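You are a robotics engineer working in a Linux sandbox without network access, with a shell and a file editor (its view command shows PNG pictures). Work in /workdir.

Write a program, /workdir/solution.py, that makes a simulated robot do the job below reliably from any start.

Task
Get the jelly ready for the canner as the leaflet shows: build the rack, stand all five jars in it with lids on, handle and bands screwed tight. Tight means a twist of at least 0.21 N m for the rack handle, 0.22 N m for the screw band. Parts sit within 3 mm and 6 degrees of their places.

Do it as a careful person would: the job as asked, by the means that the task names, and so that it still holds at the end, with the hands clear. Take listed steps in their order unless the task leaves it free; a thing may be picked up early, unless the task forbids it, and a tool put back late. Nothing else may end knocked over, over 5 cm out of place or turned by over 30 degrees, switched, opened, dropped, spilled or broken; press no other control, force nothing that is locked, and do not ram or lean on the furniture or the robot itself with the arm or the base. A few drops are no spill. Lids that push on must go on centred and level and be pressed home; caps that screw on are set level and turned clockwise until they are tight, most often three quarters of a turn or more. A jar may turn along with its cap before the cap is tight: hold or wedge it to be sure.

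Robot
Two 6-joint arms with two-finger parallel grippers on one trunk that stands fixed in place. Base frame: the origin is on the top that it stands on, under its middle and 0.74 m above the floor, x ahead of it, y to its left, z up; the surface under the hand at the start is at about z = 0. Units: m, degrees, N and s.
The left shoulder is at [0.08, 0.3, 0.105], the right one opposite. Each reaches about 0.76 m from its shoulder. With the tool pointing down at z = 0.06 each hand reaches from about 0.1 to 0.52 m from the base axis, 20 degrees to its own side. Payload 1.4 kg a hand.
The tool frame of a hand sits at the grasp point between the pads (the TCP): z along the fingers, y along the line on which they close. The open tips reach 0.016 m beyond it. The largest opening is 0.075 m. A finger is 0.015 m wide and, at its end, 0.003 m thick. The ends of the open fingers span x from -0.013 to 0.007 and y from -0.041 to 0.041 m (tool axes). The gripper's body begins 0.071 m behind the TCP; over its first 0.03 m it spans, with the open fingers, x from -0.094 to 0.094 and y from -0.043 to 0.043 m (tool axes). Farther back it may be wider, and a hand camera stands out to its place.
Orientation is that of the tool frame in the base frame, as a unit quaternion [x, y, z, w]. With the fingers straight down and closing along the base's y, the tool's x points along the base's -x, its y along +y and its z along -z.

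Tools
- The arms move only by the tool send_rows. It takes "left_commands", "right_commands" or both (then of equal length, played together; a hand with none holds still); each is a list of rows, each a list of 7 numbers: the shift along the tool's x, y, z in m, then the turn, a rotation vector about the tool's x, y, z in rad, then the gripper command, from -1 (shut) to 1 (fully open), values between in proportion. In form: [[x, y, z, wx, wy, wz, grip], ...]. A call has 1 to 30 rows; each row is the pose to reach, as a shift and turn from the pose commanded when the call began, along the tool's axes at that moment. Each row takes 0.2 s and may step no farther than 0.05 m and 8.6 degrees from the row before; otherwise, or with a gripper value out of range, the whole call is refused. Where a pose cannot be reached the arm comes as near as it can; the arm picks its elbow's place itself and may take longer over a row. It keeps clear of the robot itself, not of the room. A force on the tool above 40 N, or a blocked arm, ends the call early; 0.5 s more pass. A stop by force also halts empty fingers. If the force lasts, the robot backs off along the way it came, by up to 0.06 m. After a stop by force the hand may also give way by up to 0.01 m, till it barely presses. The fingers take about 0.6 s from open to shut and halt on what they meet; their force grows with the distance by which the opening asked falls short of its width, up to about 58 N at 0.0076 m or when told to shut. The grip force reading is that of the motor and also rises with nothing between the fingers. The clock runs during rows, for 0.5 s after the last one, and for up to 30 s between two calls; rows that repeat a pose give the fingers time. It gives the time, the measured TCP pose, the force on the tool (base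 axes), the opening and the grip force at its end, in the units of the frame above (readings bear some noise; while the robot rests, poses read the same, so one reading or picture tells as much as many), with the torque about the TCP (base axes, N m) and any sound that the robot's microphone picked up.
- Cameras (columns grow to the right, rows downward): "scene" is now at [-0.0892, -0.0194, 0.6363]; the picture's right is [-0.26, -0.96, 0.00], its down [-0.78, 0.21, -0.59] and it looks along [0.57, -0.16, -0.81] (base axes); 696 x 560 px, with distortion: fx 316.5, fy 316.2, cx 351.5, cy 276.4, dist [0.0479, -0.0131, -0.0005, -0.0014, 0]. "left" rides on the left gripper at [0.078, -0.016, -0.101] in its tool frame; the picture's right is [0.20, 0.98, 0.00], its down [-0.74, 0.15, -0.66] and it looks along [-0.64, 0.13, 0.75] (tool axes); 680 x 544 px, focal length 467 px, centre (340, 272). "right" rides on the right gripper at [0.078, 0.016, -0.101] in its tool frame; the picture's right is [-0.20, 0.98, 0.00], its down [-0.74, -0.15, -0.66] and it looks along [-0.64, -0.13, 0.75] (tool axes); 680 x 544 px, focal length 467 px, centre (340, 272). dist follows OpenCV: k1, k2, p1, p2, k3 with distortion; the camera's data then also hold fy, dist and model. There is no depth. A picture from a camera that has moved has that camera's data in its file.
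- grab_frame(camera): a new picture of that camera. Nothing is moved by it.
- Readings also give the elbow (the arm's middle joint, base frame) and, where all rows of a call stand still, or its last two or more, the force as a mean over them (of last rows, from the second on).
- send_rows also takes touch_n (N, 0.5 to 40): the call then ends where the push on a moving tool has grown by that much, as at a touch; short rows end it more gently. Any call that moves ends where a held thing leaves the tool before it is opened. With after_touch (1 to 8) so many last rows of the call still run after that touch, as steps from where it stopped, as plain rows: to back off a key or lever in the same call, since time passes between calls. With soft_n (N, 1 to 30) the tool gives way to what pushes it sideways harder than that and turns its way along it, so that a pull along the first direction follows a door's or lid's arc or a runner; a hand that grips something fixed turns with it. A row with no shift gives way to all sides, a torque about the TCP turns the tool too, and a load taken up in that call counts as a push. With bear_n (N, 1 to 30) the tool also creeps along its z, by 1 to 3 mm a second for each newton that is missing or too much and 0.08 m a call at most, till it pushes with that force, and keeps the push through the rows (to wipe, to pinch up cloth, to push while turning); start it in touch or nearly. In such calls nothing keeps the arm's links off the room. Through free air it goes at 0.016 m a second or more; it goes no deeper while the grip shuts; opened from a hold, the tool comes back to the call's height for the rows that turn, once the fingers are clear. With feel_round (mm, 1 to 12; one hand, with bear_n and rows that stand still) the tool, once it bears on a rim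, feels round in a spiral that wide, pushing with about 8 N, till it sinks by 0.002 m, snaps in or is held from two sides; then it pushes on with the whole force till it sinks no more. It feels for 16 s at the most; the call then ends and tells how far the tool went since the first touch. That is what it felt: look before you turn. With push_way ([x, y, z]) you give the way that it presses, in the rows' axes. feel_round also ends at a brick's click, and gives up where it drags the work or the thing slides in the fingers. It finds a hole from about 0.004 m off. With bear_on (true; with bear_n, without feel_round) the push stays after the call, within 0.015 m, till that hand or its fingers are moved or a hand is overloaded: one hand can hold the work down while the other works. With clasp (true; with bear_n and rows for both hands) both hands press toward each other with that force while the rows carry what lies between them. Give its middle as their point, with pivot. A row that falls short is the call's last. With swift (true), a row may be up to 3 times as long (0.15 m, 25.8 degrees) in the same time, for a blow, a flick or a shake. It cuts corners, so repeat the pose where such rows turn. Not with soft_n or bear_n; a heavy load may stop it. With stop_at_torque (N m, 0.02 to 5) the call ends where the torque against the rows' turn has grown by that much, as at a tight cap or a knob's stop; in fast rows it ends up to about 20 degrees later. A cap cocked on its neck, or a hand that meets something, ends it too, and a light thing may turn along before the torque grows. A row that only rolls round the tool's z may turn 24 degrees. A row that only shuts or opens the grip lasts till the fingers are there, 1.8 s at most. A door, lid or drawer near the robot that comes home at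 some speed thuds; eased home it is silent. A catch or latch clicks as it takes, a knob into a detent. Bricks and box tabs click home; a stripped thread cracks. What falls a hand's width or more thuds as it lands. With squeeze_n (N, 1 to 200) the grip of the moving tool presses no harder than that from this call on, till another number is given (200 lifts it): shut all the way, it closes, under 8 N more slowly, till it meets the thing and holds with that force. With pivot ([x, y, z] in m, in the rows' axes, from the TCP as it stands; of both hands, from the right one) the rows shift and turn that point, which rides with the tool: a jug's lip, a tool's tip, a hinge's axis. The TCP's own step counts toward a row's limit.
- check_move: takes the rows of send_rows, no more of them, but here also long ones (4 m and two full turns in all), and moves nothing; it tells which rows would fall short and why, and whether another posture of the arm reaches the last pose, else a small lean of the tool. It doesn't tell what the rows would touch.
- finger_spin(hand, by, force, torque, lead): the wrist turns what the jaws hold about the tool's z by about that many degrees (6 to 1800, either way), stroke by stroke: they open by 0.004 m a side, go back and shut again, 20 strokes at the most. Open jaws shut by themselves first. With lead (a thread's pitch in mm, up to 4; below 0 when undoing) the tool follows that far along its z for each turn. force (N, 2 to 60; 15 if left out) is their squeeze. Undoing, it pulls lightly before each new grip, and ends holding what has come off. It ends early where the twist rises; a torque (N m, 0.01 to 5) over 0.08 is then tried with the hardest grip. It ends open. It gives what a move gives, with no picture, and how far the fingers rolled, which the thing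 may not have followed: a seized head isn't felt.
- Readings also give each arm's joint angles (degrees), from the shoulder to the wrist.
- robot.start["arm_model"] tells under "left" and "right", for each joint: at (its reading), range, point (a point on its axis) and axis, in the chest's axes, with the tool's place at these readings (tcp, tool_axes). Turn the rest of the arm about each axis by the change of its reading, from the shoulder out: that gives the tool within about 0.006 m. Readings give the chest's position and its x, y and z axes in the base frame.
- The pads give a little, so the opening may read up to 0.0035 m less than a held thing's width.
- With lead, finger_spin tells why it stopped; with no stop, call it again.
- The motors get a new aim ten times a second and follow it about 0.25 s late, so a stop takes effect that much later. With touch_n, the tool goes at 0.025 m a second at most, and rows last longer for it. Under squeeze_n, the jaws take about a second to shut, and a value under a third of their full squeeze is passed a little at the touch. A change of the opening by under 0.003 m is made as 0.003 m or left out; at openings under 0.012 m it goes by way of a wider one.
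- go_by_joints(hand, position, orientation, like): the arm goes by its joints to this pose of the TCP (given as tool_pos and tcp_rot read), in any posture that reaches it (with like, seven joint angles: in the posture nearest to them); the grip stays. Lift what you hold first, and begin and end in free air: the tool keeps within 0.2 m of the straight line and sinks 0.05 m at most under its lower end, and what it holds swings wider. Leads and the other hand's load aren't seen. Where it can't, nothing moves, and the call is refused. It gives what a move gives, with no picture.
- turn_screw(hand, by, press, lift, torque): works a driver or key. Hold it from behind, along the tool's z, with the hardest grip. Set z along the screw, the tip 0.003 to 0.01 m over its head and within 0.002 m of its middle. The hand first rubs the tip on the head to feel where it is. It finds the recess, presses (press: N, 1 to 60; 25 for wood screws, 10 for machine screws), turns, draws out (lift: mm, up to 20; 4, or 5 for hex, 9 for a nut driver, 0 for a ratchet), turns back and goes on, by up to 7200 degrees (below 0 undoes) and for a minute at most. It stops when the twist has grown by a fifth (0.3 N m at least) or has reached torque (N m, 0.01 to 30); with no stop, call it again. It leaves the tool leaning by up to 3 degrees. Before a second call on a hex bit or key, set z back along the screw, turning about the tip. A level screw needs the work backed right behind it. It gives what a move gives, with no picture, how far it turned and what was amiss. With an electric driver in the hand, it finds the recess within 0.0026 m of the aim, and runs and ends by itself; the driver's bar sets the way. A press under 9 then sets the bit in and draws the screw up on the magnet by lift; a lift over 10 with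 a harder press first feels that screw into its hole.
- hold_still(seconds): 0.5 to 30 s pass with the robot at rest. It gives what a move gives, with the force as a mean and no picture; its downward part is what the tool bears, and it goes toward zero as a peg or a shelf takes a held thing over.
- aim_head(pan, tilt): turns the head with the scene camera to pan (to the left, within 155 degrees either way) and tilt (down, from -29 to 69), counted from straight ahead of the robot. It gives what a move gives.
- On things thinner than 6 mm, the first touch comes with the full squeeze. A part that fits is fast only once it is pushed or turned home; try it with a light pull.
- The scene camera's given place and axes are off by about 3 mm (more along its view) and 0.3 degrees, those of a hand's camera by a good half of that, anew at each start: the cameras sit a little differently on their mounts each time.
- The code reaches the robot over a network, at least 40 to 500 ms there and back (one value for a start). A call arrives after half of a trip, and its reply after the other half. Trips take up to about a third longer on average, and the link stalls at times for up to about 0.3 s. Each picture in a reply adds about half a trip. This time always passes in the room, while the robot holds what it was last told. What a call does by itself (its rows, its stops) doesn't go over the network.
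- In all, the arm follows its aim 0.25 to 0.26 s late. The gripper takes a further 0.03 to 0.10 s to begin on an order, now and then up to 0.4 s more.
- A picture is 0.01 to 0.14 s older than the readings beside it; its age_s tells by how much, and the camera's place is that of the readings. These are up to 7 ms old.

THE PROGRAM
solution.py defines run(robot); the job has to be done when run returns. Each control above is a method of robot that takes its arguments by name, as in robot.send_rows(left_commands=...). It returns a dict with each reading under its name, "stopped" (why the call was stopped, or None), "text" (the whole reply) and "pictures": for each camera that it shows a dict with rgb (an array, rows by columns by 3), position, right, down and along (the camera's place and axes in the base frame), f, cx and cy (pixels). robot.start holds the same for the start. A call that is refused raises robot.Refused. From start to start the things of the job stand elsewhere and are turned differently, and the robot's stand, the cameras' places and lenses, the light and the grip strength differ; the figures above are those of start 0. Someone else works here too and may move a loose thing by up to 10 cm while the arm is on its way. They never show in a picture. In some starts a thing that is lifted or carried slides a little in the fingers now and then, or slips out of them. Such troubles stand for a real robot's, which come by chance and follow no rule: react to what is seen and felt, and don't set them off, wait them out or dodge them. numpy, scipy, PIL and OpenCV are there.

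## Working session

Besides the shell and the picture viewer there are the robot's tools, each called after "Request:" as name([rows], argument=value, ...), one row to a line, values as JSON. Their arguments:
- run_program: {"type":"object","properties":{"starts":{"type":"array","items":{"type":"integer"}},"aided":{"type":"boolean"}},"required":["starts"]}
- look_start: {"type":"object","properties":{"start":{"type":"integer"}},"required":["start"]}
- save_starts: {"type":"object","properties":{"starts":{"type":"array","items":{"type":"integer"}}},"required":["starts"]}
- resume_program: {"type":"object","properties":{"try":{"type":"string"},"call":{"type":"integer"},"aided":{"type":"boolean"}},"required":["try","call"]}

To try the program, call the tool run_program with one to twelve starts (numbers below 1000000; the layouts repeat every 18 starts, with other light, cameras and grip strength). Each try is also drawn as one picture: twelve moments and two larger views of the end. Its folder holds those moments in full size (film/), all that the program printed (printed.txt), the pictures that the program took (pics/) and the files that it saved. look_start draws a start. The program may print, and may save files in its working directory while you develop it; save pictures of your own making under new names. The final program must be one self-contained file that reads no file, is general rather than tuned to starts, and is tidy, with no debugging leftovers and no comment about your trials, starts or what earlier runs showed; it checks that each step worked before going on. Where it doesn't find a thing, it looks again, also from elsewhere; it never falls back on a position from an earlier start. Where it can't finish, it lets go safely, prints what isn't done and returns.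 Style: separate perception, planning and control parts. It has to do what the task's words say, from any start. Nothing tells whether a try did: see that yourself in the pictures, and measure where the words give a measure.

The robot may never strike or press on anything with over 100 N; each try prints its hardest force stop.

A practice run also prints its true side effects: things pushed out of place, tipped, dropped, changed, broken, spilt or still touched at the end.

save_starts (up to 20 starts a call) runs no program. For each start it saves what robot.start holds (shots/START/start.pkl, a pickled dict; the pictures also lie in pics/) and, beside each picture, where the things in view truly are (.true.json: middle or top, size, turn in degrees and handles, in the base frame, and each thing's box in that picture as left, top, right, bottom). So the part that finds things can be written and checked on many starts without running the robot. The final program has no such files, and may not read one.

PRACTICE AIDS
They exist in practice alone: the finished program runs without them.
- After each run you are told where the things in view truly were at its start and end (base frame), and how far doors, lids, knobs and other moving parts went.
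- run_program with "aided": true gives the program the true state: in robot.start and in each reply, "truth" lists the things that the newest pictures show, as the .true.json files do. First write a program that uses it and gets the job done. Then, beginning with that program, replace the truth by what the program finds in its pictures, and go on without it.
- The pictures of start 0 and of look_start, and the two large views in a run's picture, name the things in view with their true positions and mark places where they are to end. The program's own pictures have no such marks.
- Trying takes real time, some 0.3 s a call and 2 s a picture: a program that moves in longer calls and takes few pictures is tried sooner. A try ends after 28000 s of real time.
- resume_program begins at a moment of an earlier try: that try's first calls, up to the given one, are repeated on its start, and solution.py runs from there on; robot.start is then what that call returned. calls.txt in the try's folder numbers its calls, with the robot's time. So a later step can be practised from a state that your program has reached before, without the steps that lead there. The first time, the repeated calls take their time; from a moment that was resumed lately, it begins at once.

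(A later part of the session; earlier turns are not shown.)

```bash
cd /workdir && cat dev/src/22_hand.py dev/src/23_parts.py dev/src/24_survey.py
```

```text
# ---------------------------------------------------------------------------
# Perception: the hand in its own camera
# ---------------------------------------------------------------------------

# The hand's build in tool axes, in mm. A finger's y counts outward from its pad.
FINGER_EDGE = np.array([(9.8, 30.7, -50.7), (6, 7.4, -12.1), (5.8, 2.6, 15.8), (5.3, 0, 15.4),
                        (-5.4, 0.1, 15.4), (-17.9, 0.1, 1.5), (-49.2, 2.2, -33.2)]) / 1000
FINGER_LEVELS = np.array([(15.5, -5.5, 5.7, 2.6), (1.5, -18, 6, 6.5), (-12, -30, 6.3, 10.5), (-33, -50, 7, 17),
                          (-45, -68, 7, 21), (-50, -91, 7, 23), (-66, -91, 7, 23)]) / 1000    # z, x from, x to, thickness
PALM = np.array([(x, y, z) for x in (-94, 6) for y in (-43, 43) for z in (-62, -86)]) / 1000


def finger_slices(width):
    """For each finger, its cross sections from tip to root as four corners each."""
    return np.array([[[(x, sign * (width / 2 + y), z) for x, y in ((low, 0), (high, 0), (high, thick), (low, thick))]
                      for z, low, high, thick in FINGER_LEVELS] for sign in (-1, 1)])


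def hide_hand(view, tool, width):
    for finger in finger_slices(width):
        for piece in zip(finger, finger[1:]):
            view.hide(apply(tool, np.vstack(piece)))
    view.hide(apply(tool, PALM * (1, 1.8, 1)))


def find_mount(side, views):
    """Where a hand's camera truly sits, from the open fingers in pictures with differing backgrounds."""
    mount = camera_mount(side)
    view = views[0].copy()
    view.frame, view.hidden = mount, np.zeros_like(view.hidden)
    view.slopes = np.median([other.slopes for other in views], 0)
    guesses = [pose(place=mount[:3, 2] * depth) for depth in (-0.004, 0, 0.004)]
    fingers = [(FINGER_EDGE + (0, FULL_OPENING / 2, 0)) * (1, sign, 1) for sign in (-1, 1)]
    edges = Lines(edge for corners in fingers for edge in zip(corners, corners[1:], (12, 14, 3, 6, 10, 12)))
    frame, fit = fit_outline(view, edges, guesses, np.full(6, 0.003), 0.005)
    return inverse(frame) @ mount if fit > 0.55 else None


# ---------------------------------------------------------------------------
# The parts
# ---------------------------------------------------------------------------

LEANS = (-30, -20, -10, 0, 10, 20, 30, 40)
STEEP_LEANS = (-90, -75, -60, -52, -45, -38, 45, 52, 60, 75, 90)
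CROSS_LEANS = (-120, -105, -90, -75, -60, 75, 90, 105, 120)
KNOB_LEANS = (-90, -75, -60, -10, 0, 10, 15, 20, 30, 40, 45, 52, 60, 75, 90)    # at which the knob doesn't hide the rod


@dataclass(frozen=True)
class Grip:
    """A way to hold a part between the pads."""

    height: float           # of the gripped spot over the part's foot
    width: float
    depth: float = 0.008    # how far beyond the TCP that spot lies
    squeeze: float = 25
    leans: tuple = LEANS    # angles in degrees that the hand may make with the part's axis
    play: float = 0.016     # how much wider the fingers open to pass it
    rescue: bool = False    # only for a part that has fallen

    @property
    def opening(self):
        return self.width + self.play


@dataclass(eq=False)
class Kind:
    """What is known of a sort of part. Heights count from its foot."""

    name: str
    shape: Turned
    hull: list              # cylinders (radius, from, to) that enclose it
    marks: list             # spots (colour, point, size) by which it shows from afar
    least: tuple            # how well those marks and its outline have to show
    rests: list             # poses in which it may lie on a level top
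    seat: float             # height of its foot in the finished rack
    entry: float            # height of its foot where it begins to go into that seat
    grips: list             # the first is the one by which it is put there
    count: int = 1
    paint: Paint = None     # for finding it however it has fallen
    falls: tuple = ()       # further poses in which it may lie once it has been dropped
    slack: float = 0.0003   # how far off its seat's axis it may be as it goes in
    folds: int = 36         # turns about its z that leave it the same
    weight: float = 0.1
    tilt: float = 1.0       # how far it may be tipped on its way
    seat_leans: tuple = (-30, 40)    # how far the hand may lean, in degrees, and still see it go in
    fussy: float = 1.5      # how much a lean counts against a grasp there


def lying(middle, height, headings, slope=0.0):
    """Poses on the side, with the point `middle` of the axis over the origin at that height."""
    return [pose(rot(UP * np.radians(angle)) @ rot((0, np.pi / 2 - slope, 0)), height * UP) @ pose(place=-middle * UP)
            for angle in headings]


RINGS = [0.0658 * heading(0.4 * np.pi * k) for k in range(5)]
STUD_TOP, PUCK_TOP, KNOB, BAND_ON_JAR = 0.053, 0.017, 0.099, 0.0513
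BAND_SECTION = np.array([(22.4, 0), (24.6, 0), (24.6, 13.5), (17.1, 13.5)]) / 1000
JAR_BODY = [(0, 3.4), (23.2, 3.4), (23.2, 40.6), (17.45, 47.7)]
JELLY = [(0, 4), (23, 4), (23, 40), (17.5, 48), (17.5, 51)]
JAR_RIMS = [(23.2, 3.4), (23.2, 40.6), (26, 2.2)]
JAR_WALLS = [[(23.2, 3.4), (23.2, 40.6)], [(26, 1), (26, 40.6)], [(23.2, 40.6), (17.45, 47.7)]]
LIDDED_JAR = Turned(JAR_BODY + [(17.45, 62), (22, 62), (22, 63.3), (0, 63.3)],
                    JAR_RIMS + [(22, 62), (22, 63.3), (8, 63.3)], JAR_WALLS)
BELLY_GRIPS = [Grip(height, 0.052, 0.008, 40, LEANS + STEEP_LEANS, 0.014, True) for height in (0.033, 0.018)]
PLATE = Turned([(0, 0), (30, 0), (30, 6), (0, 6)], [(104, 6)])

SPACER = Kind(
    'spacer', Turned([(4.35, 0), (10, 0), (10, 26), (4.35, 26)],
                     [(9.3, 26), (5.05, 26), (10, 0.75), (5.05, 0)], [[(10, 1), (10, 25)]]),
    hull=[(0.01, 0, 0.026)], marks=[('steel', z * UP, 0.005) for z in (0.007, 0.019)], least=(0.25, 0.45),
    rests=[pose()] + lying(0.013, 0.01, range(0, 180, 20)), seat=0.006, entry=STUD_TOP,
    grips=[Grip(0.019, 0.02, squeeze=20, leans=LEANS + STEEP_LEANS)])
DIVIDER = Kind(
    'divider', Wheel(([(4.6, 0), (13, 0), (13, 14), (4.6, 14)], [(12.3, 14), (4.6, 14)], [[(13, 3), (13, 13)]]),
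                     [middle + 0.0019 * UP for middle in RINGS], 0.02945, 0.0016),
    hull=[(0.097, 0, 0.0035), (0.013, 0, 0.014)],
    marks=[('steel', middle + 0.0295 * out, 0.002) for middle in RINGS for out in ring(8)[0]], least=(0.025, 0.42),
    rests=[pose(rot(UP * np.radians(angle))) for angle in range(0, 72, 4)], seat=0.032, entry=STUD_TOP, folds=5,
    grips=[Grip(0.009, 0.025, 0.0115, 40)], weight=0.5)
HANDLE = Kind(
    'handle', Wheel(([(0, 0), (8.3, 0), (9, 0.7), (9, 11.3), (5, 15.3), (5, 86.3), (11, 86.3), (14.4, 87.7),
                      (15.8, 91.1), (15.8, 106.9), (14.4, 110.3), (11, 111.7), (0, 111.7)], [(9, 0.7), (9, 11.3)],
                     [[(9, 0.7), (9, 11.3)], [(5, 15.3), (5, 86.3)], [(15.8, 91.1), (15.8, 106.9)]]),
                    [0.0911 * UP, 0.1069 * UP], 0.011, 0.0048),
    hull=[(0.009, 0, 0.086), (0.016, 0.086, 0.112)],
    marks=[('knob', KNOB * UP, 0.008)] + [('steel', z * UP, 0.003) for z in np.arange(0.005, 0.08, 0.014)],
    least=(0.08, 0.52), rests=[pose()] + lying(KNOB, 0.0165, range(0, 360, 6), 0.078), seat=0.046, entry=STUD_TOP,
    grips=[Grip(KNOB, 0.0316, 0.003, 40, KNOB_LEANS)]
    + [Grip(height, 0.01, 0.011, 40, CROSS_LEANS, 0.012) for height in (0.055, 0.03)],
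    weight=0.5, seat_leans=(-60, 20))
JAR = Kind(
    'jar', Turned(JAR_BODY + [(17.45, 53.6), (0, 53.6)], JAR_RIMS + [(17.45, 53.6), (20.8, 61), (17.6, 61)], JAR_WALLS),
    hull=[(0.026, 0, 0.047), (0.022, 0.047, 0.062)],
    marks=[('jelly', 0.012 * UP, 0.012)] + [('red', z * UP, 0.012) for z in (0.005, 0.025, 0.05)], least=(0.25, 0.25),
    rests=[pose()], falls=lying(0.031, 0.026, range(0, 360, 20)), seat=0.006, entry=0.036, count=5, slack=0.0007,
    grips=[Grip(0.055, 0.042, leans=LEANS + STEEP_LEANS), *BELLY_GRIPS],
    weight=1.3, tilt=0.2, paint=Paint(red=JELLY + [(0, 53)]))
LID = Kind(
    'lid', Turned([(0, 0), (22, 0), (22, 1.3), (0, 1.3)], [(22, 1.3), (22, 0), (8, 1.3)]),
    hull=[(0.022, 0, 0.002)], marks=[('steel', 0.014 * out, 0.009) for out in ring(8)[0]], least=(0.1, 0.6),
    rests=[pose(place=0.011 * UP)], falls=[pose(place=0.002 * UP)], seat=0.068, entry=0.07, count=5, slack=0.0004,
    grips=[Grip(0.0005, 0.044, 0.0122, 8)], seat_leans=(-20, 40), fussy=3)
BAND = Kind(
    'band', Turned([(22.4, 0), (24.6, 0), (24.5, 12.8), (23.85, 13.5), (17.1, 13.5), (17.1, 12.5), (22.4, 12.5)],
                   [(23.85, 13.5), (17.1, 13.5), (24.6, 0.1), (24.25, 2.35), (22.4, 0)], [[(24.55, 3), (24.55, 12)]]),
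    hull=[(0.0246, 0, 0.0135)], marks=[('gold', 0.021 * out + 0.012 * UP, 0.004) for out in ring(10)[0]],
    least=(0.08, 0.45), rests=[pose()], seat=0.062, entry=0.0693, count=5, seat_leans=(-20, 40), fussy=6,
    paint=Paint(gold=[(17.1, 12.5), (22.4, 12.5), (22.4, 0), (24.6, 0), (24.6, 13.5), (17.1, 13.5)]),
    falls=[pose(rot((0, np.pi, 0)), 0.0135 * UP)] + lying(0.00675, 0.0246, range(0, 360, 20)),
    grips=[Grip(0.008, 0.0495, 0.009, leans=LEANS + (-135, -120, -90, -60, -45, 45, 60, 90, 120, 135))])
SEALED_JAR = replace(
    JAR, name='sealed jar',
    shape=Turned(JAR_BODY + [(17.45, 51.3), (24.6, 51.3), (24.5, 64.1), (23.85, 64.8), (0, 64.8)],
                 JAR_RIMS + [(23.85, 64.8), (17.1, 64.8), (24.6, 51.4), (24.25, 53.65)],
                 JAR_WALLS + [[(24.55, 54.3), (24.55, 63.3)]]),
    hull=[(0.026, 0, 0.065)], marks=[('red', z * UP, 0.012) for z in (0.008, 0.03)] + [('gold', 0.058 * UP, 0.012)],
    least=(0.1, 0.25), grips=[Grip(BAND_ON_JAR + 0.008, 0.0495, 0.009, 60, LEANS + STEEP_LEANS), *BELLY_GRIPS],
    weight=1.4, tilt=0.3, paint=Paint(red=JELLY, gold=[(18, 51.3), (24.6, 51.3), (24.6, 64.8), (17.1, 64.8)]))
GLASS_GRIP = Grip(0.016, 0.052, 0.004, 60, play=0.023)
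KINDS = (SPACER, DIVIDER, HANDLE, JAR, LID, BAND)    # in the leaflet's order


def hull_points(kind, frame):
    return apply(frame, np.vstack([ring(int(8 + 500 * radius))[0] * radius + z * UP for radius, low, high in kind.hull
                                   for z in np.linspace(low, high, int((high - low) / 0.012) + 2)]))


@dataclass(eq=False)
class Part:
    kind: Kind
    frame: np.ndarray
    sure: bool = False    # seen from close by, or set down by a hand
    misses: int = 0       # how often the fingers have failed to grip it

    @property
    def middle(self):
        return apply(self.frame, self.kind.hull[-1][2] / 2 * UP)

    @property
    def upright(self):
        return abs(self.frame[2, 2]) > 0.7

    def near(self, others, reach):
        return any(distance(self.middle, other.middle) < reach for other in others)

    def columns(self):
        """The room that it takes, as columns for a map of heights."""
        slope = np.hypot(*self.frame[:2, 2])
        ends = [(apply(self.frame, [low * UP, high * UP]), radius) for radius, low, high in self.kind.hull]
        return [(axis, radius, axis[:, 2].max() + radius * slope) for axis, radius in ends]


# ---------------------------------------------------------------------------
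# Perception: the table as the head camera shows it
# ---------------------------------------------------------------------------

MAT_TOP = 0.008
MAT_CORNERS = np.array([(-0.15, -0.136, 0), (0.15, -0.136, 0), (0.15, 0.136, 0), (-0.15, 0.136, 0)])
STRIP_CORNERS = np.array([(-0.15, 0.185, 0), (0.17, 0.185, 0), (0.17, 0.4, 0), (-0.15, 0.4, 0)])    # from a mat's middle
LEAFLET_CORNERS = np.array([(0.13, 0.209, 0.22), (0, 0.209, 0.003), (0, -0.209, 0.003), (0.13, -0.209, 0.22)])
MAT = Lines((MAT_CORNERS[k - 1], MAT_CORNERS[k], 40) for k in range(4))
LEAFLET = Lines((LEAFLET_CORNERS[k], LEAFLET_CORNERS[k + 1], 40) for k in range(3))
LEVEL = np.array([0.01, 0.01, 1e-4, 1e-4, 1e-4, 0.04])    # spread of a thing that can only slide and turn


class Overview:
    """A picture from the head, redrawn as plans of the table: one for each colour and height."""

    CELL = 0.0025
    GRID = np.stack(np.meshgrid(np.arange(-0.04, 0.72, CELL), np.arange(-0.85, 0.85, CELL), [0.0], indexing='ij'),
                    -1)[:, :, 0]

    def __init__(self, view):
        self.view = view
        self.pixels = lru_cache(4)(lambda height: view.project(Overview.GRID + height * UP).astype(np.float32))

    def plan(self, colour, height, unseen=0.0):
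        """How much of a colour shows at each spot of that height."""
        pixels = self.pixels(round(height, 3))
        return np.where(self.view.shows(pixels), sample(self.view.shares[colour], pixels), np.float32(unseen))

    def patch(self, colour, height, length, width, ahead=0.0):
        """A colour's mean share in a rectangle round each spot, or round a spot that lies farther ahead."""
        mean = cv2.blur(self.plan(colour, height, unseen=0.4), (round(width / self.CELL), round(length / self.CELL)))
        return np.roll(mean, -round(ahead / self.CELL), 0)

    def peaks(self, score, apart, count):
        """The cells of the highest scores that are not too near each other."""
        size = 2 * round(apart / self.CELL) + 1
        cells = np.argwhere((score == cv2.dilate(score, np.ones((size, size), np.uint8))) & (score > 0.01))
        return [tuple(cell) for cell in cells[np.argsort(-score[tuple(cells.T)])[:count]]]

    def best_fits(self, shape, score, height, count):
        fits = [fit_outline(self.view, shape, [pose(place=self.GRID[cell] + height * UP)], LEVEL, 0.01)
                for cell in self.peaks(score, 0.08, count)]
        return [frame for frame, fit in sorted(fits, key=second, reverse=True) if fit > 0.35]

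    def find_mats(self):
        score = self.patch('mat', MAT_TOP, 0.3, 0.27) - self.patch('mat', MAT_TOP, 0.34, 0.31)
        return self.best_fits(MAT, score * (score > 0.06), MAT_TOP, 2)

    def find_leaflet(self):
        score = (self.patch('steel', 0.017, 0.02, 0.42, 0.01) - self.patch('steel', 0, 0.02, 0.42, -0.01)
                 - 0.6 * self.patch('steel', 0.017, 0.02, 0.48, 0.01))
        score[-20:] = 0
        return self.best_fits(LEAFLET, score, 0, 1)

    def find_plate(self):
        score = self.patch('steel', PLATE_TOP, 0.17, 0.17) - 1.3 * self.patch('steel', PLATE_TOP, 0.27, 0.27)
        return self.best_fits(PLATE, score, 0, 3)[:1]

    def candidates(self, kind, rests, zone, count):
        """Poses within the zone at which a kind's marks show best, each with how well they do."""
        @cache
        def contrast(colour, height, size):
            plan = self.plan(colour, height)
            near, far = (cv2.GaussianBlur(plan, (0, 0), sigma / self.CELL) for sigma in (0.7 * size, 2.5 * size))
            return near - 1.2 * far

        def score(rest):
            by_colour = {}
            for colour, point, size in kind.marks:
                x, y, z = apply(rest, point)
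                plan, cells = contrast(colour, round(z + MAT_TOP / 2, 3), size), np.rint(np.divide((x, y), self.CELL))
                by_colour.setdefault(colour, []).append(np.roll(plan, -cells.astype(int), (0, 1)))
            means = np.maximum([np.mean(plans, 0) for plans in by_colour.values()], 0)
            return means.prod(0) ** (1 / len(means)) * zone

        best, which = np.zeros(zone.shape), np.zeros(zone.shape, int)
        for k, scores in enumerate(map(score, rests)):
            best, which = np.maximum(best, scores), np.where(scores > best, k, which)
        return [(shifted(rests[which[cell]], self.GRID[cell]), best[cell]) for cell in self.peaks(best, 0.03, count)]


def hide_robot(view, arms):
    """Masks the mast, the arms and the plates that they stand on."""
    view.hide(tube_points((0, 0, -0.02), (0, 0, 0.06), 0.06))
    view.hide(tube_points((0, 0, 0), (-0.12, 0, 0.45), 0.028))
    for arm in arms:
        view.hide(BASES[arm.side] + box_points((-0.04, -0.105, 0), (0.04, 0.105, 0.01), 1))
        for link, points in zip(arm.model.links(arm.q), (COLUMN, UPPER_ARM, FOREARM, WRIST)):
            view.hide(apply(link, points))
        view.hide(apply(arm.tool, hand_points(arm.side, FULL_OPENING)))
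```

```bash
cd /workdir && cat dev/src/20_view.py dev/src/21_fit.py
```

```text
# ---------------------------------------------------------------------------
# Perception: pictures and the rack plate
# ---------------------------------------------------------------------------

PLATE_RADIUS, PLATE_TOP = 0.104, 0.006
PLATE_HOLES = np.array([radius * heading(2 * np.pi * k / count)
                        for radius, count in ((0.028, 10), (0.048, 15), (0.068, 20), (0.088, 25))
                        for k in range(count)])
TABLE_SPOTS = np.stack(np.meshgrid(np.arange(-0.04, 0.56, 0.01), np.arange(-0.5, 0.5, 0.01), [0.0]), -1)[:, :, 0]

# Log ratios of red and of blue to green, counted from those of the table's wood.
COLOURS = {'wood': (0.02, 0), 'mat': (-0.51, 0.16), 'steel': (-0.29, 0.36), 'jelly': (0.18, 0.3),
           'knob': (0.72, 0.28), 'gold': (-0.14, -0.25), 'cloth': (-0.8, 0.45)}


class View:
    """An undistorted picture with its camera's pose and the part of it that the robot hides."""

    def __init__(self, picture, frame=None):
        self.rgb = np.ascontiguousarray(picture['rgb'])
        self.focal = picture['f']
        self.centre = np.array([picture['cx'], picture['cy']]) - 0.5
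        self.matrix = np.array([[self.focal, 0, self.centre[0]], [0, self.focal, self.centre[1]], [0, 0, 1]])
        self.hidden = np.zeros(self.rgb.shape[:2], np.uint8)
        if 'dist' in picture:
            lens = self.matrix.copy()
            lens[1, 1] = picture['fy']
            self.rgb, shown = (cv2.undistort(image, lens, np.array(picture['dist'], float), None, self.matrix)
                               for image in (self.rgb, 255 - self.hidden))
            self.hidden = cv2.dilate((shown < 255).view(np.uint8), np.ones((5, 5)))
        self.told = pose(nearest_rotation([picture[k] for k in ('right', 'down', 'along')]), picture['position'])
        self.frame = self.told if frame is None else frame

    @property
    def eye(self):
        return self.frame[:3, 3]

    @cached_property
    def slopes(self):
        """The colour structure tensor (xx, xy, yy) of the picture's log tones."""
        tone = np.log(cv2.GaussianBlur(self.rgb.astype(np.float32), (0, 0), 0.7) + 30)
        du, dv = (cv2.Sobel(tone, cv2.CV_32F, *order) / 4 for order in ((1, 0), (0, 1)))
        return np.dstack([(du * du).sum(2), (du * dv).sum(2), (dv * dv).sum(2)])

    @cached_property
    def shares(self):
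        """For each colour, how much each pixel has of it."""
        tones = np.log(cv2.GaussianBlur(self.rgb.astype(np.float32), (0, 0), 0.6) + 4)
        chroma = tones[..., [0, 2]] - tones[..., 1:2]
        pixels = self.project(TABLE_SPOTS)
        table = sample(chroma, pixels)[self.shows(pixels)]
        wood = table[(table[:, 0] > 0.15) & (table[:, 1] < -0.15)]
        chroma -= np.median(wood, 0) if len(wood) > 20 else (0.3, -0.42)
        likeness = np.array([np.exp(-np.sum((chroma - c) ** 2, -1) / 0.03) for c in COLOURS.values()], np.float32)
        shares = dict(zip(COLOURS, likeness / (likeness.sum(0) + 1e-3)))
        return dict(shares, red=shares['jelly'] + shares['knob'])

    def copy(self):
        """The same picture with a mask of its own."""
        twin = copy.copy(self)
        twin.hidden = self.hidden.copy()
        return twin

    def project(self, points):
        local = (np.asarray(points, float) - self.eye) @ self.frame[:3, :3]
        return local[..., :2] / np.maximum(local[..., 2:], 1e-3) * self.focal + self.centre

    def rays(self, pixels):
        flat = (np.asarray(pixels, float) - self.centre) / self.focal
        return np.concatenate([flat, np.ones(flat.shape[:-1] + (1,))], -1) @ self.frame[:3, :3].T

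    def on_level(self, pixels, height):
        rays = self.rays(pixels)
        return self.eye + rays * (height - self.eye[2]) / np.minimum(rays[..., 2:], -1e-3)

    def shows(self, pixels, border=3):
        rows, columns = self.hidden.shape
        u, v = pixels[..., 0], pixels[..., 1]
        inside = (u > border) & (v > border) & (u < columns - 1 - border) & (v < rows - 1 - border)
        return inside & (self.hidden[np.where(inside, v, 0).astype(int), np.where(inside, u, 0).astype(int)] == 0)

    def hide(self, corners, spare=3):
        """Masks the outline of a convex body."""
        ahead = corners[(corners - self.eye) @ self.frame[:3, 2] > 0.004]
        if len(ahead) > 2:
            hull = cv2.convexHull(np.clip(self.project(ahead), -9000, 9000).round().astype(np.int32))
            cv2.fillConvexPoly(self.hidden, hull, 1)
            cv2.polylines(self.hidden, [hull], True, 1, 2 * spare + 1)


def sample(image, pixels):
    grid = np.asarray(pixels, np.float32).reshape(-1, pixels.shape[-2], 2)
    values = cv2.remap(image, grid, None, cv2.INTER_LINEAR, borderMode=cv2.BORDER_REPLICATE)
    return values.reshape(pixels.shape[:-1] + image.shape[2:])


def dark_spots(view):
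    """Centres of small dark grey ellipses, in pixels."""
    grey = cv2.GaussianBlur(view.rgb.astype(np.float32).mean(2), (0, 0), 0.8)
    ground = cv2.morphologyEx(grey, cv2.MORPH_CLOSE, cv2.getStructuringElement(cv2.MORPH_ELLIPSE, (31, 31)))
    count, labels, boxes, centres = cv2.connectedComponentsWithStats((grey < 0.8 * ground).astype(np.uint8))
    spots = []
    for label in range(1, count):
        left, top, wide, high, area = boxes[label]
        if not 14 < area < 700:
            continue
        patch = labels[top:top + high, left:left + wide] == label
        thin, long = np.linalg.eigvalsh(np.cov(np.nonzero(patch)))
        colour = view.rgb[top:top + high, left:left + wide][patch].mean(0)
        if long < 8 * thin and area > 3.8 * np.pi * np.sqrt(thin * long) and np.ptp(colour) < 0.3 * colour.max():
            spots.append(centres[label])
    spots = np.reshape(spots, (-1, 2))
    return spots[view.shows(spots, 8)]


def grow_hole_match(seen, placed, seed):
    """Extends a match of two holes to all seen ones. Returns which fit, and their holes."""
    holes = cKDTree(PLATE_HOLES[:, :2])
    for reach in (0.04, 0.06, 0.09, 0.3, 0.3):
        miss, index = holes.query(placed)
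        use = (miss < 0.004) & (np.linalg.norm(seen - seen[seed], axis=1) < reach)
        if use.sum() < 6:
            return np.zeros(len(seen), bool), index
        if reach < 0.05:
            spread = np.c_[seen, np.ones(len(seen))]
            placed = spread @ np.linalg.lstsq(spread[use], PLATE_HOLES[index[use], :2], rcond=None)[0]
        elif (mapping := cv2.findHomography(seen[use], PLATE_HOLES[index[use], :2])[0]) is not None:
            placed = cv2.perspectiveTransform(seen[None], mapping)[0]
    miss, index = holes.query(placed)
    return miss < 0.0008, index


def match_holes(seen):
    """Pairs spots, given on the plate's level, with the hole pattern."""
    near, holes = cKDTree(seen), cKDTree(PLATE_HOLES[:, :2])
    spots, pattern = seen @ (1, 1j), PLATE_HOLES[:, :2] @ (1, 1j)
    one_fifth = np.flatnonzero((np.angle(pattern) + 0.01) % (2 * np.pi) < 0.4 * np.pi)
    best = np.zeros(len(seen), bool), None
    for a in np.argsort(near.query(seen, 7)[0].sum(1))[:4]:
        b = near.query(seen[a], 2)[1][1]
        for i in one_fifth:
            for j in holes.query(PLATE_HOLES[i, :2], 7)[1][1:]:
                scale = (pattern[j] - pattern[i]) / (spots[b] - spots[a])
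                if 0.75 < abs(scale) < 1.3:
                    placed = (spots - spots[a]) * scale + pattern[i]
                    match = grow_hole_match(seen, np.c_[placed.real, placed.imag], a)
                    best = max(best, match, key=lambda m: m[0].sum())
        if best[0].sum() > 0.8 * len(seen):
            break
    return best


def sight_plate(view, middle):
    """The plate's pose in the camera's frame and the number of holes seen, or None."""
    spots = dark_spots(view)
    seen = view.on_level(spots, PLATE_TOP)[:, :2]
    near = np.linalg.norm(seen - middle[:2], axis=1) < 0.15
    if near.sum() < 16:
        return None
    fits, index = match_holes(seen[near])
    if fits.sum() < max(16, 0.55 * near.sum()):
        return None
    holes, spots = PLATE_HOLES[index[fits]], spots[near][fits]
    _, turn, place = cv2.solvePnP(holes, spots, view.matrix, None, flags=cv2.SOLVEPNP_IPPE)
    turn, place = cv2.solvePnPRefineLM(holes, spots, view.matrix, None, turn, place)
    return pose(rot(turn.ravel()), place.ravel()), int(fits.sum())


def plate_pose(values):
    return pose(rot((0, 0, values[2])), (values[0], values[1], PLATE_TOP))


def fifths(a, b):
    """The turn, by whole fifths, that brings one pose of the plate nearest to another. Its holes repeat so."""
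    return pose(rot(UP * 0.4 * np.pi * np.round(bearing((inverse(a) @ b)[:3, 0]) / (0.4 * np.pi))))


def calibrate(sightings, guesses, middle):
    """Fits both arms' models and the plate's pose to sightings of the plate, whose middle the head has seen.

    Returns the models, the plate's pose and each sighting's remaining error in m."""
    size = len(ArmModel.SPREAD)
    torques = [gravity_torques(s['read']) for s in sightings]

    def seen_plate(models, s, torque):
        model = models[s['side']]
        return model.tool(model.true_joints(s['read'], s['ways'], torque)) @ model.mount @ s['plate']

    def unpack(x):
        return ({side: ArmModel(side, guesses[side].mount, guesses[side].home, x[k * size:(k + 1) * size])
                 for k, side in enumerate(SIDES)}, plate_pose(x[-3:]))

    def errors(x):
        models, plate = unpack(x)
        seen = [seen_plate(models, sighting, torque) for sighting, torque in zip(sightings, torques)]
        return np.array([gap(plate @ fifths(plate, each), each) for each in seen])

    def residuals(x):
        return np.r_[(errors(x) / np.repeat([0.0004, 0.002], 3)).ravel(), x[:-3] / np.tile(ArmModel.SPREAD, 2),
                     (x[-3:-1] - middle[:2]) / 0.003]

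    rough = seen_plate(guesses, sightings[0], torques[0])
    start = np.r_[np.zeros(2 * size), rough[:2, 3], bearing(rough[:3, 0])]
    x = least_squares(residuals, start, x_scale=np.r_[np.tile(ArmModel.SPREAD, 2), 0.01, 0.01, 0.04], max_nfev=8).x
    return *unpack(x), np.linalg.norm(errors(x)[:, :3], axis=1)


# ---------------------------------------------------------------------------
# Perception: fitting a part's outline to a picture
# ---------------------------------------------------------------------------

EDGE_LEVEL = 0.12    # change of tone over two pixels that counts as half an edge


def ring(count):
    """Outward directions and tangents round a level circle."""
    angles = (np.arange(count) + 0.5) * 2 * np.pi / count
    out = np.c_[np.cos(angles), np.sin(angles), np.zeros(count)]
    return out, np.cross(UP, out)


def along_line(a, b, count):
    a, b = np.asarray(a, float), np.asarray(b, float)
    return a + (np.arange(count)[:, None] + 0.5) / count * (b - a), np.tile(unit(b - a), (count, 1))


class Lines:
    """A shape whose outline is the same straight edges from every side: (from, to, number of points)."""

    middle = np.zeros(3)

    def __init__(self, edges):
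        self.traced = tuple(map(np.vstack, zip(*(along_line(*edge) for edge in edges))))

    def outline(self, eye):
        return self.traced


class Turned:
    """A part that is round about its z, with its origin in its foot. Sizes are (radius, height) in mm."""

    def __init__(self, solid, rims, walls=()):
        self.rims = np.reshape(rims, (-1, 2)) / 1000
        self.walls = np.reshape(walls, (-1, 2, 2)) / 1000
        self.middle = np.mean(solid, 0) * (0, 0.001) @ [[0, 0, 0], UP]
        section = np.zeros((520, 160), np.uint8)
        both_halves = [(20 + 4 * (r if r > 0 else -5), 20 + 4 * z) for r, z in solid]
        cv2.fillPoly(section, [np.round(both_halves).astype(np.int32)], 1)
        self.section = cv2.erode(section, np.ones((3, 3), np.uint8))

    def contains(self, points):
        column = np.minimum(20.5 + 4000 * np.hypot(points[..., 0], points[..., 1]), 159).astype(int)
        return self.section[np.clip(20.5 + 4000 * points[..., 2], 0, 519).astype(int), column]

    def blocks(self, points, eye):
        """Whether the part itself stands between these points and the eye."""
        way = (eye - points) / np.linalg.norm(eye - points, axis=1, keepdims=True)
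        return self.contains(points[:, None] + way[:, None] * np.geomspace(0.0008, 0.12, 60)[:, None]).any(1)

    def edges(self, eye):
        pieces = []
        for radius, height in self.rims:
            out, tangent = ring(int(14 + 1500 * radius))
            pieces.append((out * radius + height * UP, tangent))
        for (r0, z0), (r1, z1) in self.walls:
            cosine = (r0 + (r1 - r0) / (z1 - z0) * (eye[2] - z0)) / max(np.hypot(eye[0], eye[1]), 1e-6)
            for turn in (-1, 1) if abs(cosine) < 1 else ():
                out = heading(bearing(eye) + turn * np.arccos(cosine))
                pieces.append(along_line(out * r0 + z0 * UP, out * r1 + z1 * UP, int(2 + 400 * abs(z1 - z0))))
        return pieces

    def outline(self, eye):
        """Points on the edges that show from the eye, and the edges' directions there."""
        points, tangents = map(np.vstack, zip(*self.edges(eye)))
        shown = ~self.blocks(points, eye)
        return points[shown], tangents[shown]


class Wheel(Turned):
    """A turned part with level rings of round section: wires, or the rounded edges of a knob."""

    def __init__(self, hub, ring_middles, ring_radius, wire_radius):
        super().__init__(*hub)
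        self.ring_middles, self.ring_radius, self.wire_radius = ring_middles, ring_radius, wire_radius

    def edges(self, eye):
        pieces = super().edges(eye)
        out, tangent = ring(24)
        for middle in self.ring_middles:
            wire = middle + out * self.ring_radius
            across = np.cross(tangent, eye - wire)
            across *= self.wire_radius / np.linalg.norm(across, axis=1, keepdims=True)
            pieces += [(wire + across, tangent), (wire - across, tangent)]
        return pieces


class Group:
    """Parts, each a shape and a pose, as one shape. Others may stand in the way without counting to it."""

    middle = np.zeros(3)

    def __init__(self, members, screens=()):
        self.members, self.screens = list(members), list(screens)

    def outline(self, eye):
        pieces = []
        for member in self.members:
            shape, frame = member
            points, tangents = shape.outline(apply(inverse(frame), eye))
            points, tangents = apply(frame, points), tangents @ frame[:3, :3].T
            for other in self.members + self.screens:
                if other is not member and len(points):
                    shown = ~other[0].blocks(apply(inverse(other[1]), points), apply(inverse(other[1]), eye))
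                    points, tangents = points[shown], tangents[shown]
            pieces.append((points, tangents))
        return tuple(map(np.vstack, zip(*pieces)))


class Paint:
    """The coloured surfaces of a round part: for each colour a line of (radius, height) in mm, from below upward."""

    def __init__(self, **lines):
        out, self.patches = ring(16)[0], {}
        for colour, line in lines.items():
            points, faces = [], []
            for a, b in itertools.pairwise(np.array(line) / 1000):
                spots = along_line(a, b, int(np.linalg.norm(b - a) / 0.008) + 1)[0]
                outward, upward = (b - a) / len(spots)
                points += [radius * out + height * UP for radius, height in spots]
                faces += [radius * (upward * out - outward * UP) for radius, _ in spots]
            self.patches[colour] = np.vstack(points), np.vstack(faces)

    def cover(self, view, turns, places):
        """For each pose, how much of the picture these surfaces would fill, and how much of that has their colours."""
        filled = matched = 1e-9
        for colour, patch in self.patches.items():
            points, faces = (vectors @ turns.transpose(0, 2, 1) for vectors in patch)
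            rays = view.eye - points - places[:, None]
            pixels = view.project(view.eye - rays)
            sizes = view.shows(pixels) * np.maximum(np.sum(faces * rays, -1), 0) / np.sum(rays ** 2, -1) ** 1.5
            filled += sizes.sum(1)
            matched += np.sum(sizes * sample(view.shares[colour], pixels), 1)
        return np.array([filled, matched])

    def share(self, view, frame):
        """How much of these surfaces shows in the right colours, from 0 to 1."""
        filled, matched = self.cover(view, frame[None, :3, :3], frame[None, :3, 3])[:, 0]
        return matched / filled


def trace(view, shape, frame):
    """The outline of a shape where the picture shows it: base-frame points, pixels and pixel normals."""
    points, tangents = shape.outline(apply(inverse(frame), view.eye))
    points, tangents = apply(frame, points), tangents @ frame[:3, :3].T
    pixels = view.project(points)
    way = view.project(points + 1e-4 * tangents) - pixels
    normals = way[:, ::-1] * (1, -1) / np.maximum(np.linalg.norm(way, axis=1, keepdims=True), 1e-9)
    shown = view.shows(pixels)
    return points[shown], pixels[shown], normals[shown]


def point_weights(view, points, pixels):
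    """Lets outline points count for less where they crowd together, as on a rim that is seen edge on."""
    apart = 0.0014 * view.focal / np.linalg.norm(points.mean(0) - view.eye)
    return 1 / cKDTree(pixels).query_ball_point(pixels, apart, return_length=True)


def edge_strength(view, pixels, normals):
    """How plainly an edge runs through each pixel across its normal, from 0 to 1."""
    xx, xy, yy = np.moveaxis(sample(view.slopes, pixels), -1, 0)
    across = np.abs(xx * normals[..., 0] ** 2 + 2 * xy * normals[..., 0] * normals[..., 1] + yy * normals[..., 1] ** 2)
    plain = np.maximum(np.sqrt(across) - np.sqrt(np.abs(xx + yy - across)), 0)
    return plain / (plain + EDGE_LEVEL)


def nearest_edges(view, pixels, normals, reach):
    """For each pixel, the distance along its normal to the likeliest edge, and that edge's strength."""
    steps = np.arange(-np.ceil(2 * reach) - 1, np.ceil(2 * reach) + 2) / 2
    line = pixels[:, None] + normals[:, None] * steps[:, None]
    sideways = normals[:, None, ::-1] * (1.3, -1.3)
    strength = sum(edge_strength(view, line + k * sideways, normals[:, None]) for k in (-1, 0, 1)) / 3
    before, peak, after = strength[:, :-2], strength[:, 1:-1], strength[:, 2:]
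    merit = np.where((peak > before) & (peak >= after), peak, 0) * np.exp(-(steps[1:-1] / reach) ** 2)
    best = np.arange(len(pixels)), merit.argmax(1)
    bend = np.minimum(before[best] - 2 * peak[best] + after[best], -1e-6)
    distance = steps[1:-1][best[1]] + np.clip(0.25 * (before[best] - after[best]) / bend, -0.25, 0.25)
    return distance, np.where(merit[best] > 0, peak[best], 0)


def best_shifts(view, pixels, normals, weights, reach, count):
    """The shifts of an outline in the picture, within reach, that lay it on most edges."""
    steps = np.arange(-reach, reach + 1, 1.5)
    shifts = np.stack(np.meshgrid(steps, steps), -1).reshape(-1, 2)
    thin = slice(None, None, len(pixels) // 120 + 1)
    score = (edge_strength(view, shifts[:, None] + pixels[thin], normals[thin]) @ weights[thin]).reshape(len(steps), -1)
    score = cv2.GaussianBlur(score.astype(np.float32), (0, 0), 0.8)
    peaks = np.flatnonzero(score == cv2.dilate(score, np.ones((5, 5), np.uint8)))
    return shifts[peaks[np.argsort(-score.ravel()[peaks])[:count]]]


def settle_outline(view, shape, frame, guess, spread, axes, reaches):
    """Draws the outline onto the nearest edges, held near the guess by the spread of each motion."""
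    to_base = np.kron(np.eye(2), axes)
    for reach in reaches:
        points, pixels, normals = trace(view, shape, frame)
        if len(points) < 12:
            break
        distance, strength = nearest_edges(view, pixels, normals, reach)
        strength *= point_weights(view, points, pixels)
        pivot, held = apply(frame, shape.middle), apply(guess, shape.middle)
        slope = np.stack([np.sum((view.project(points + 1e-5 * a) - pixels) * normals, 1) for a in np.eye(3)], 1) * 1e5
        rates = np.c_[slope, np.cross(points - pivot, slope)] @ to_base * spread
        strayed = np.r_[pivot - held, gap(guess, frame)[3:]] @ to_base / spread
        step = np.zeros(6)
        for _ in range(5):
            weight = 0.4 * strength / (1 + ((distance - rates @ step) / (0.3 * reach)) ** 2) ** 2
            step = np.linalg.solve((rates.T * weight) @ rates + np.eye(6), (rates.T * weight) @ distance - strayed)
        step = to_base @ (step * spread)
        frame = pose(rot(step[3:]), pivot + step[:3]) @ shifted(frame, -pivot)
    return frame


def support(view, shape, frame):
    """How well the picture bears out this pose, from 0 to 1."""
    points, pixels, normals = trace(view, shape, frame)
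    if len(pixels) < 12:
        return 0.0
    distance, strength = nearest_edges(view, pixels, normals, 2)
    return float(np.average(np.minimum(strength / 0.4, 1) * np.exp(-(distance / 1.2) ** 2),
                            weights=point_weights(view, points, pixels)))


def fit_outline(view, shape, guesses, spread, search, axes=np.eye(3), paint=None):
    """The pose, within `search` m of one of the guesses, that fits the picture best, and its support.

    The first guess is the likeliest one, and wins where another is barely better. A paint helps to choose."""
    best = 0.0, guesses[0], 0.0
    for guess in guesses:
        points, pixels, normals = trace(view, shape, guess)
        if len(points) < 12:
            continue
        middle = apply(guess, shape.middle)
        scale = view.focal / ((middle - view.eye) @ view.frame[:3, 2])
        wide = axes * np.asarray(spread[:3]) ** 2 @ axes.T
        rates = np.stack([view.project(middle + 1e-4 * a) - view.project(middle) for a in np.eye(3)], 1) * 1e4
        for shift in best_shifts(view, pixels, normals, point_weights(view, points, pixels), min(search * scale, 70), 3):
            start = shifted(guess, wide @ rates.T @ np.linalg.solve(rates @ wide @ rates.T, shift))
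            frame = settle_outline(view, shape, start, guess, np.asarray(spread), axes, (5, 4, 3, 2.5, 2, 2))
            fit = support(view, shape, frame)
            merit = fit + 0.02 * (guess is guesses[0]) + (0.5 * paint.share(view, frame) if paint else 0)
            best = max(best, (merit, frame, fit), key=first)
    return best[1:]
```

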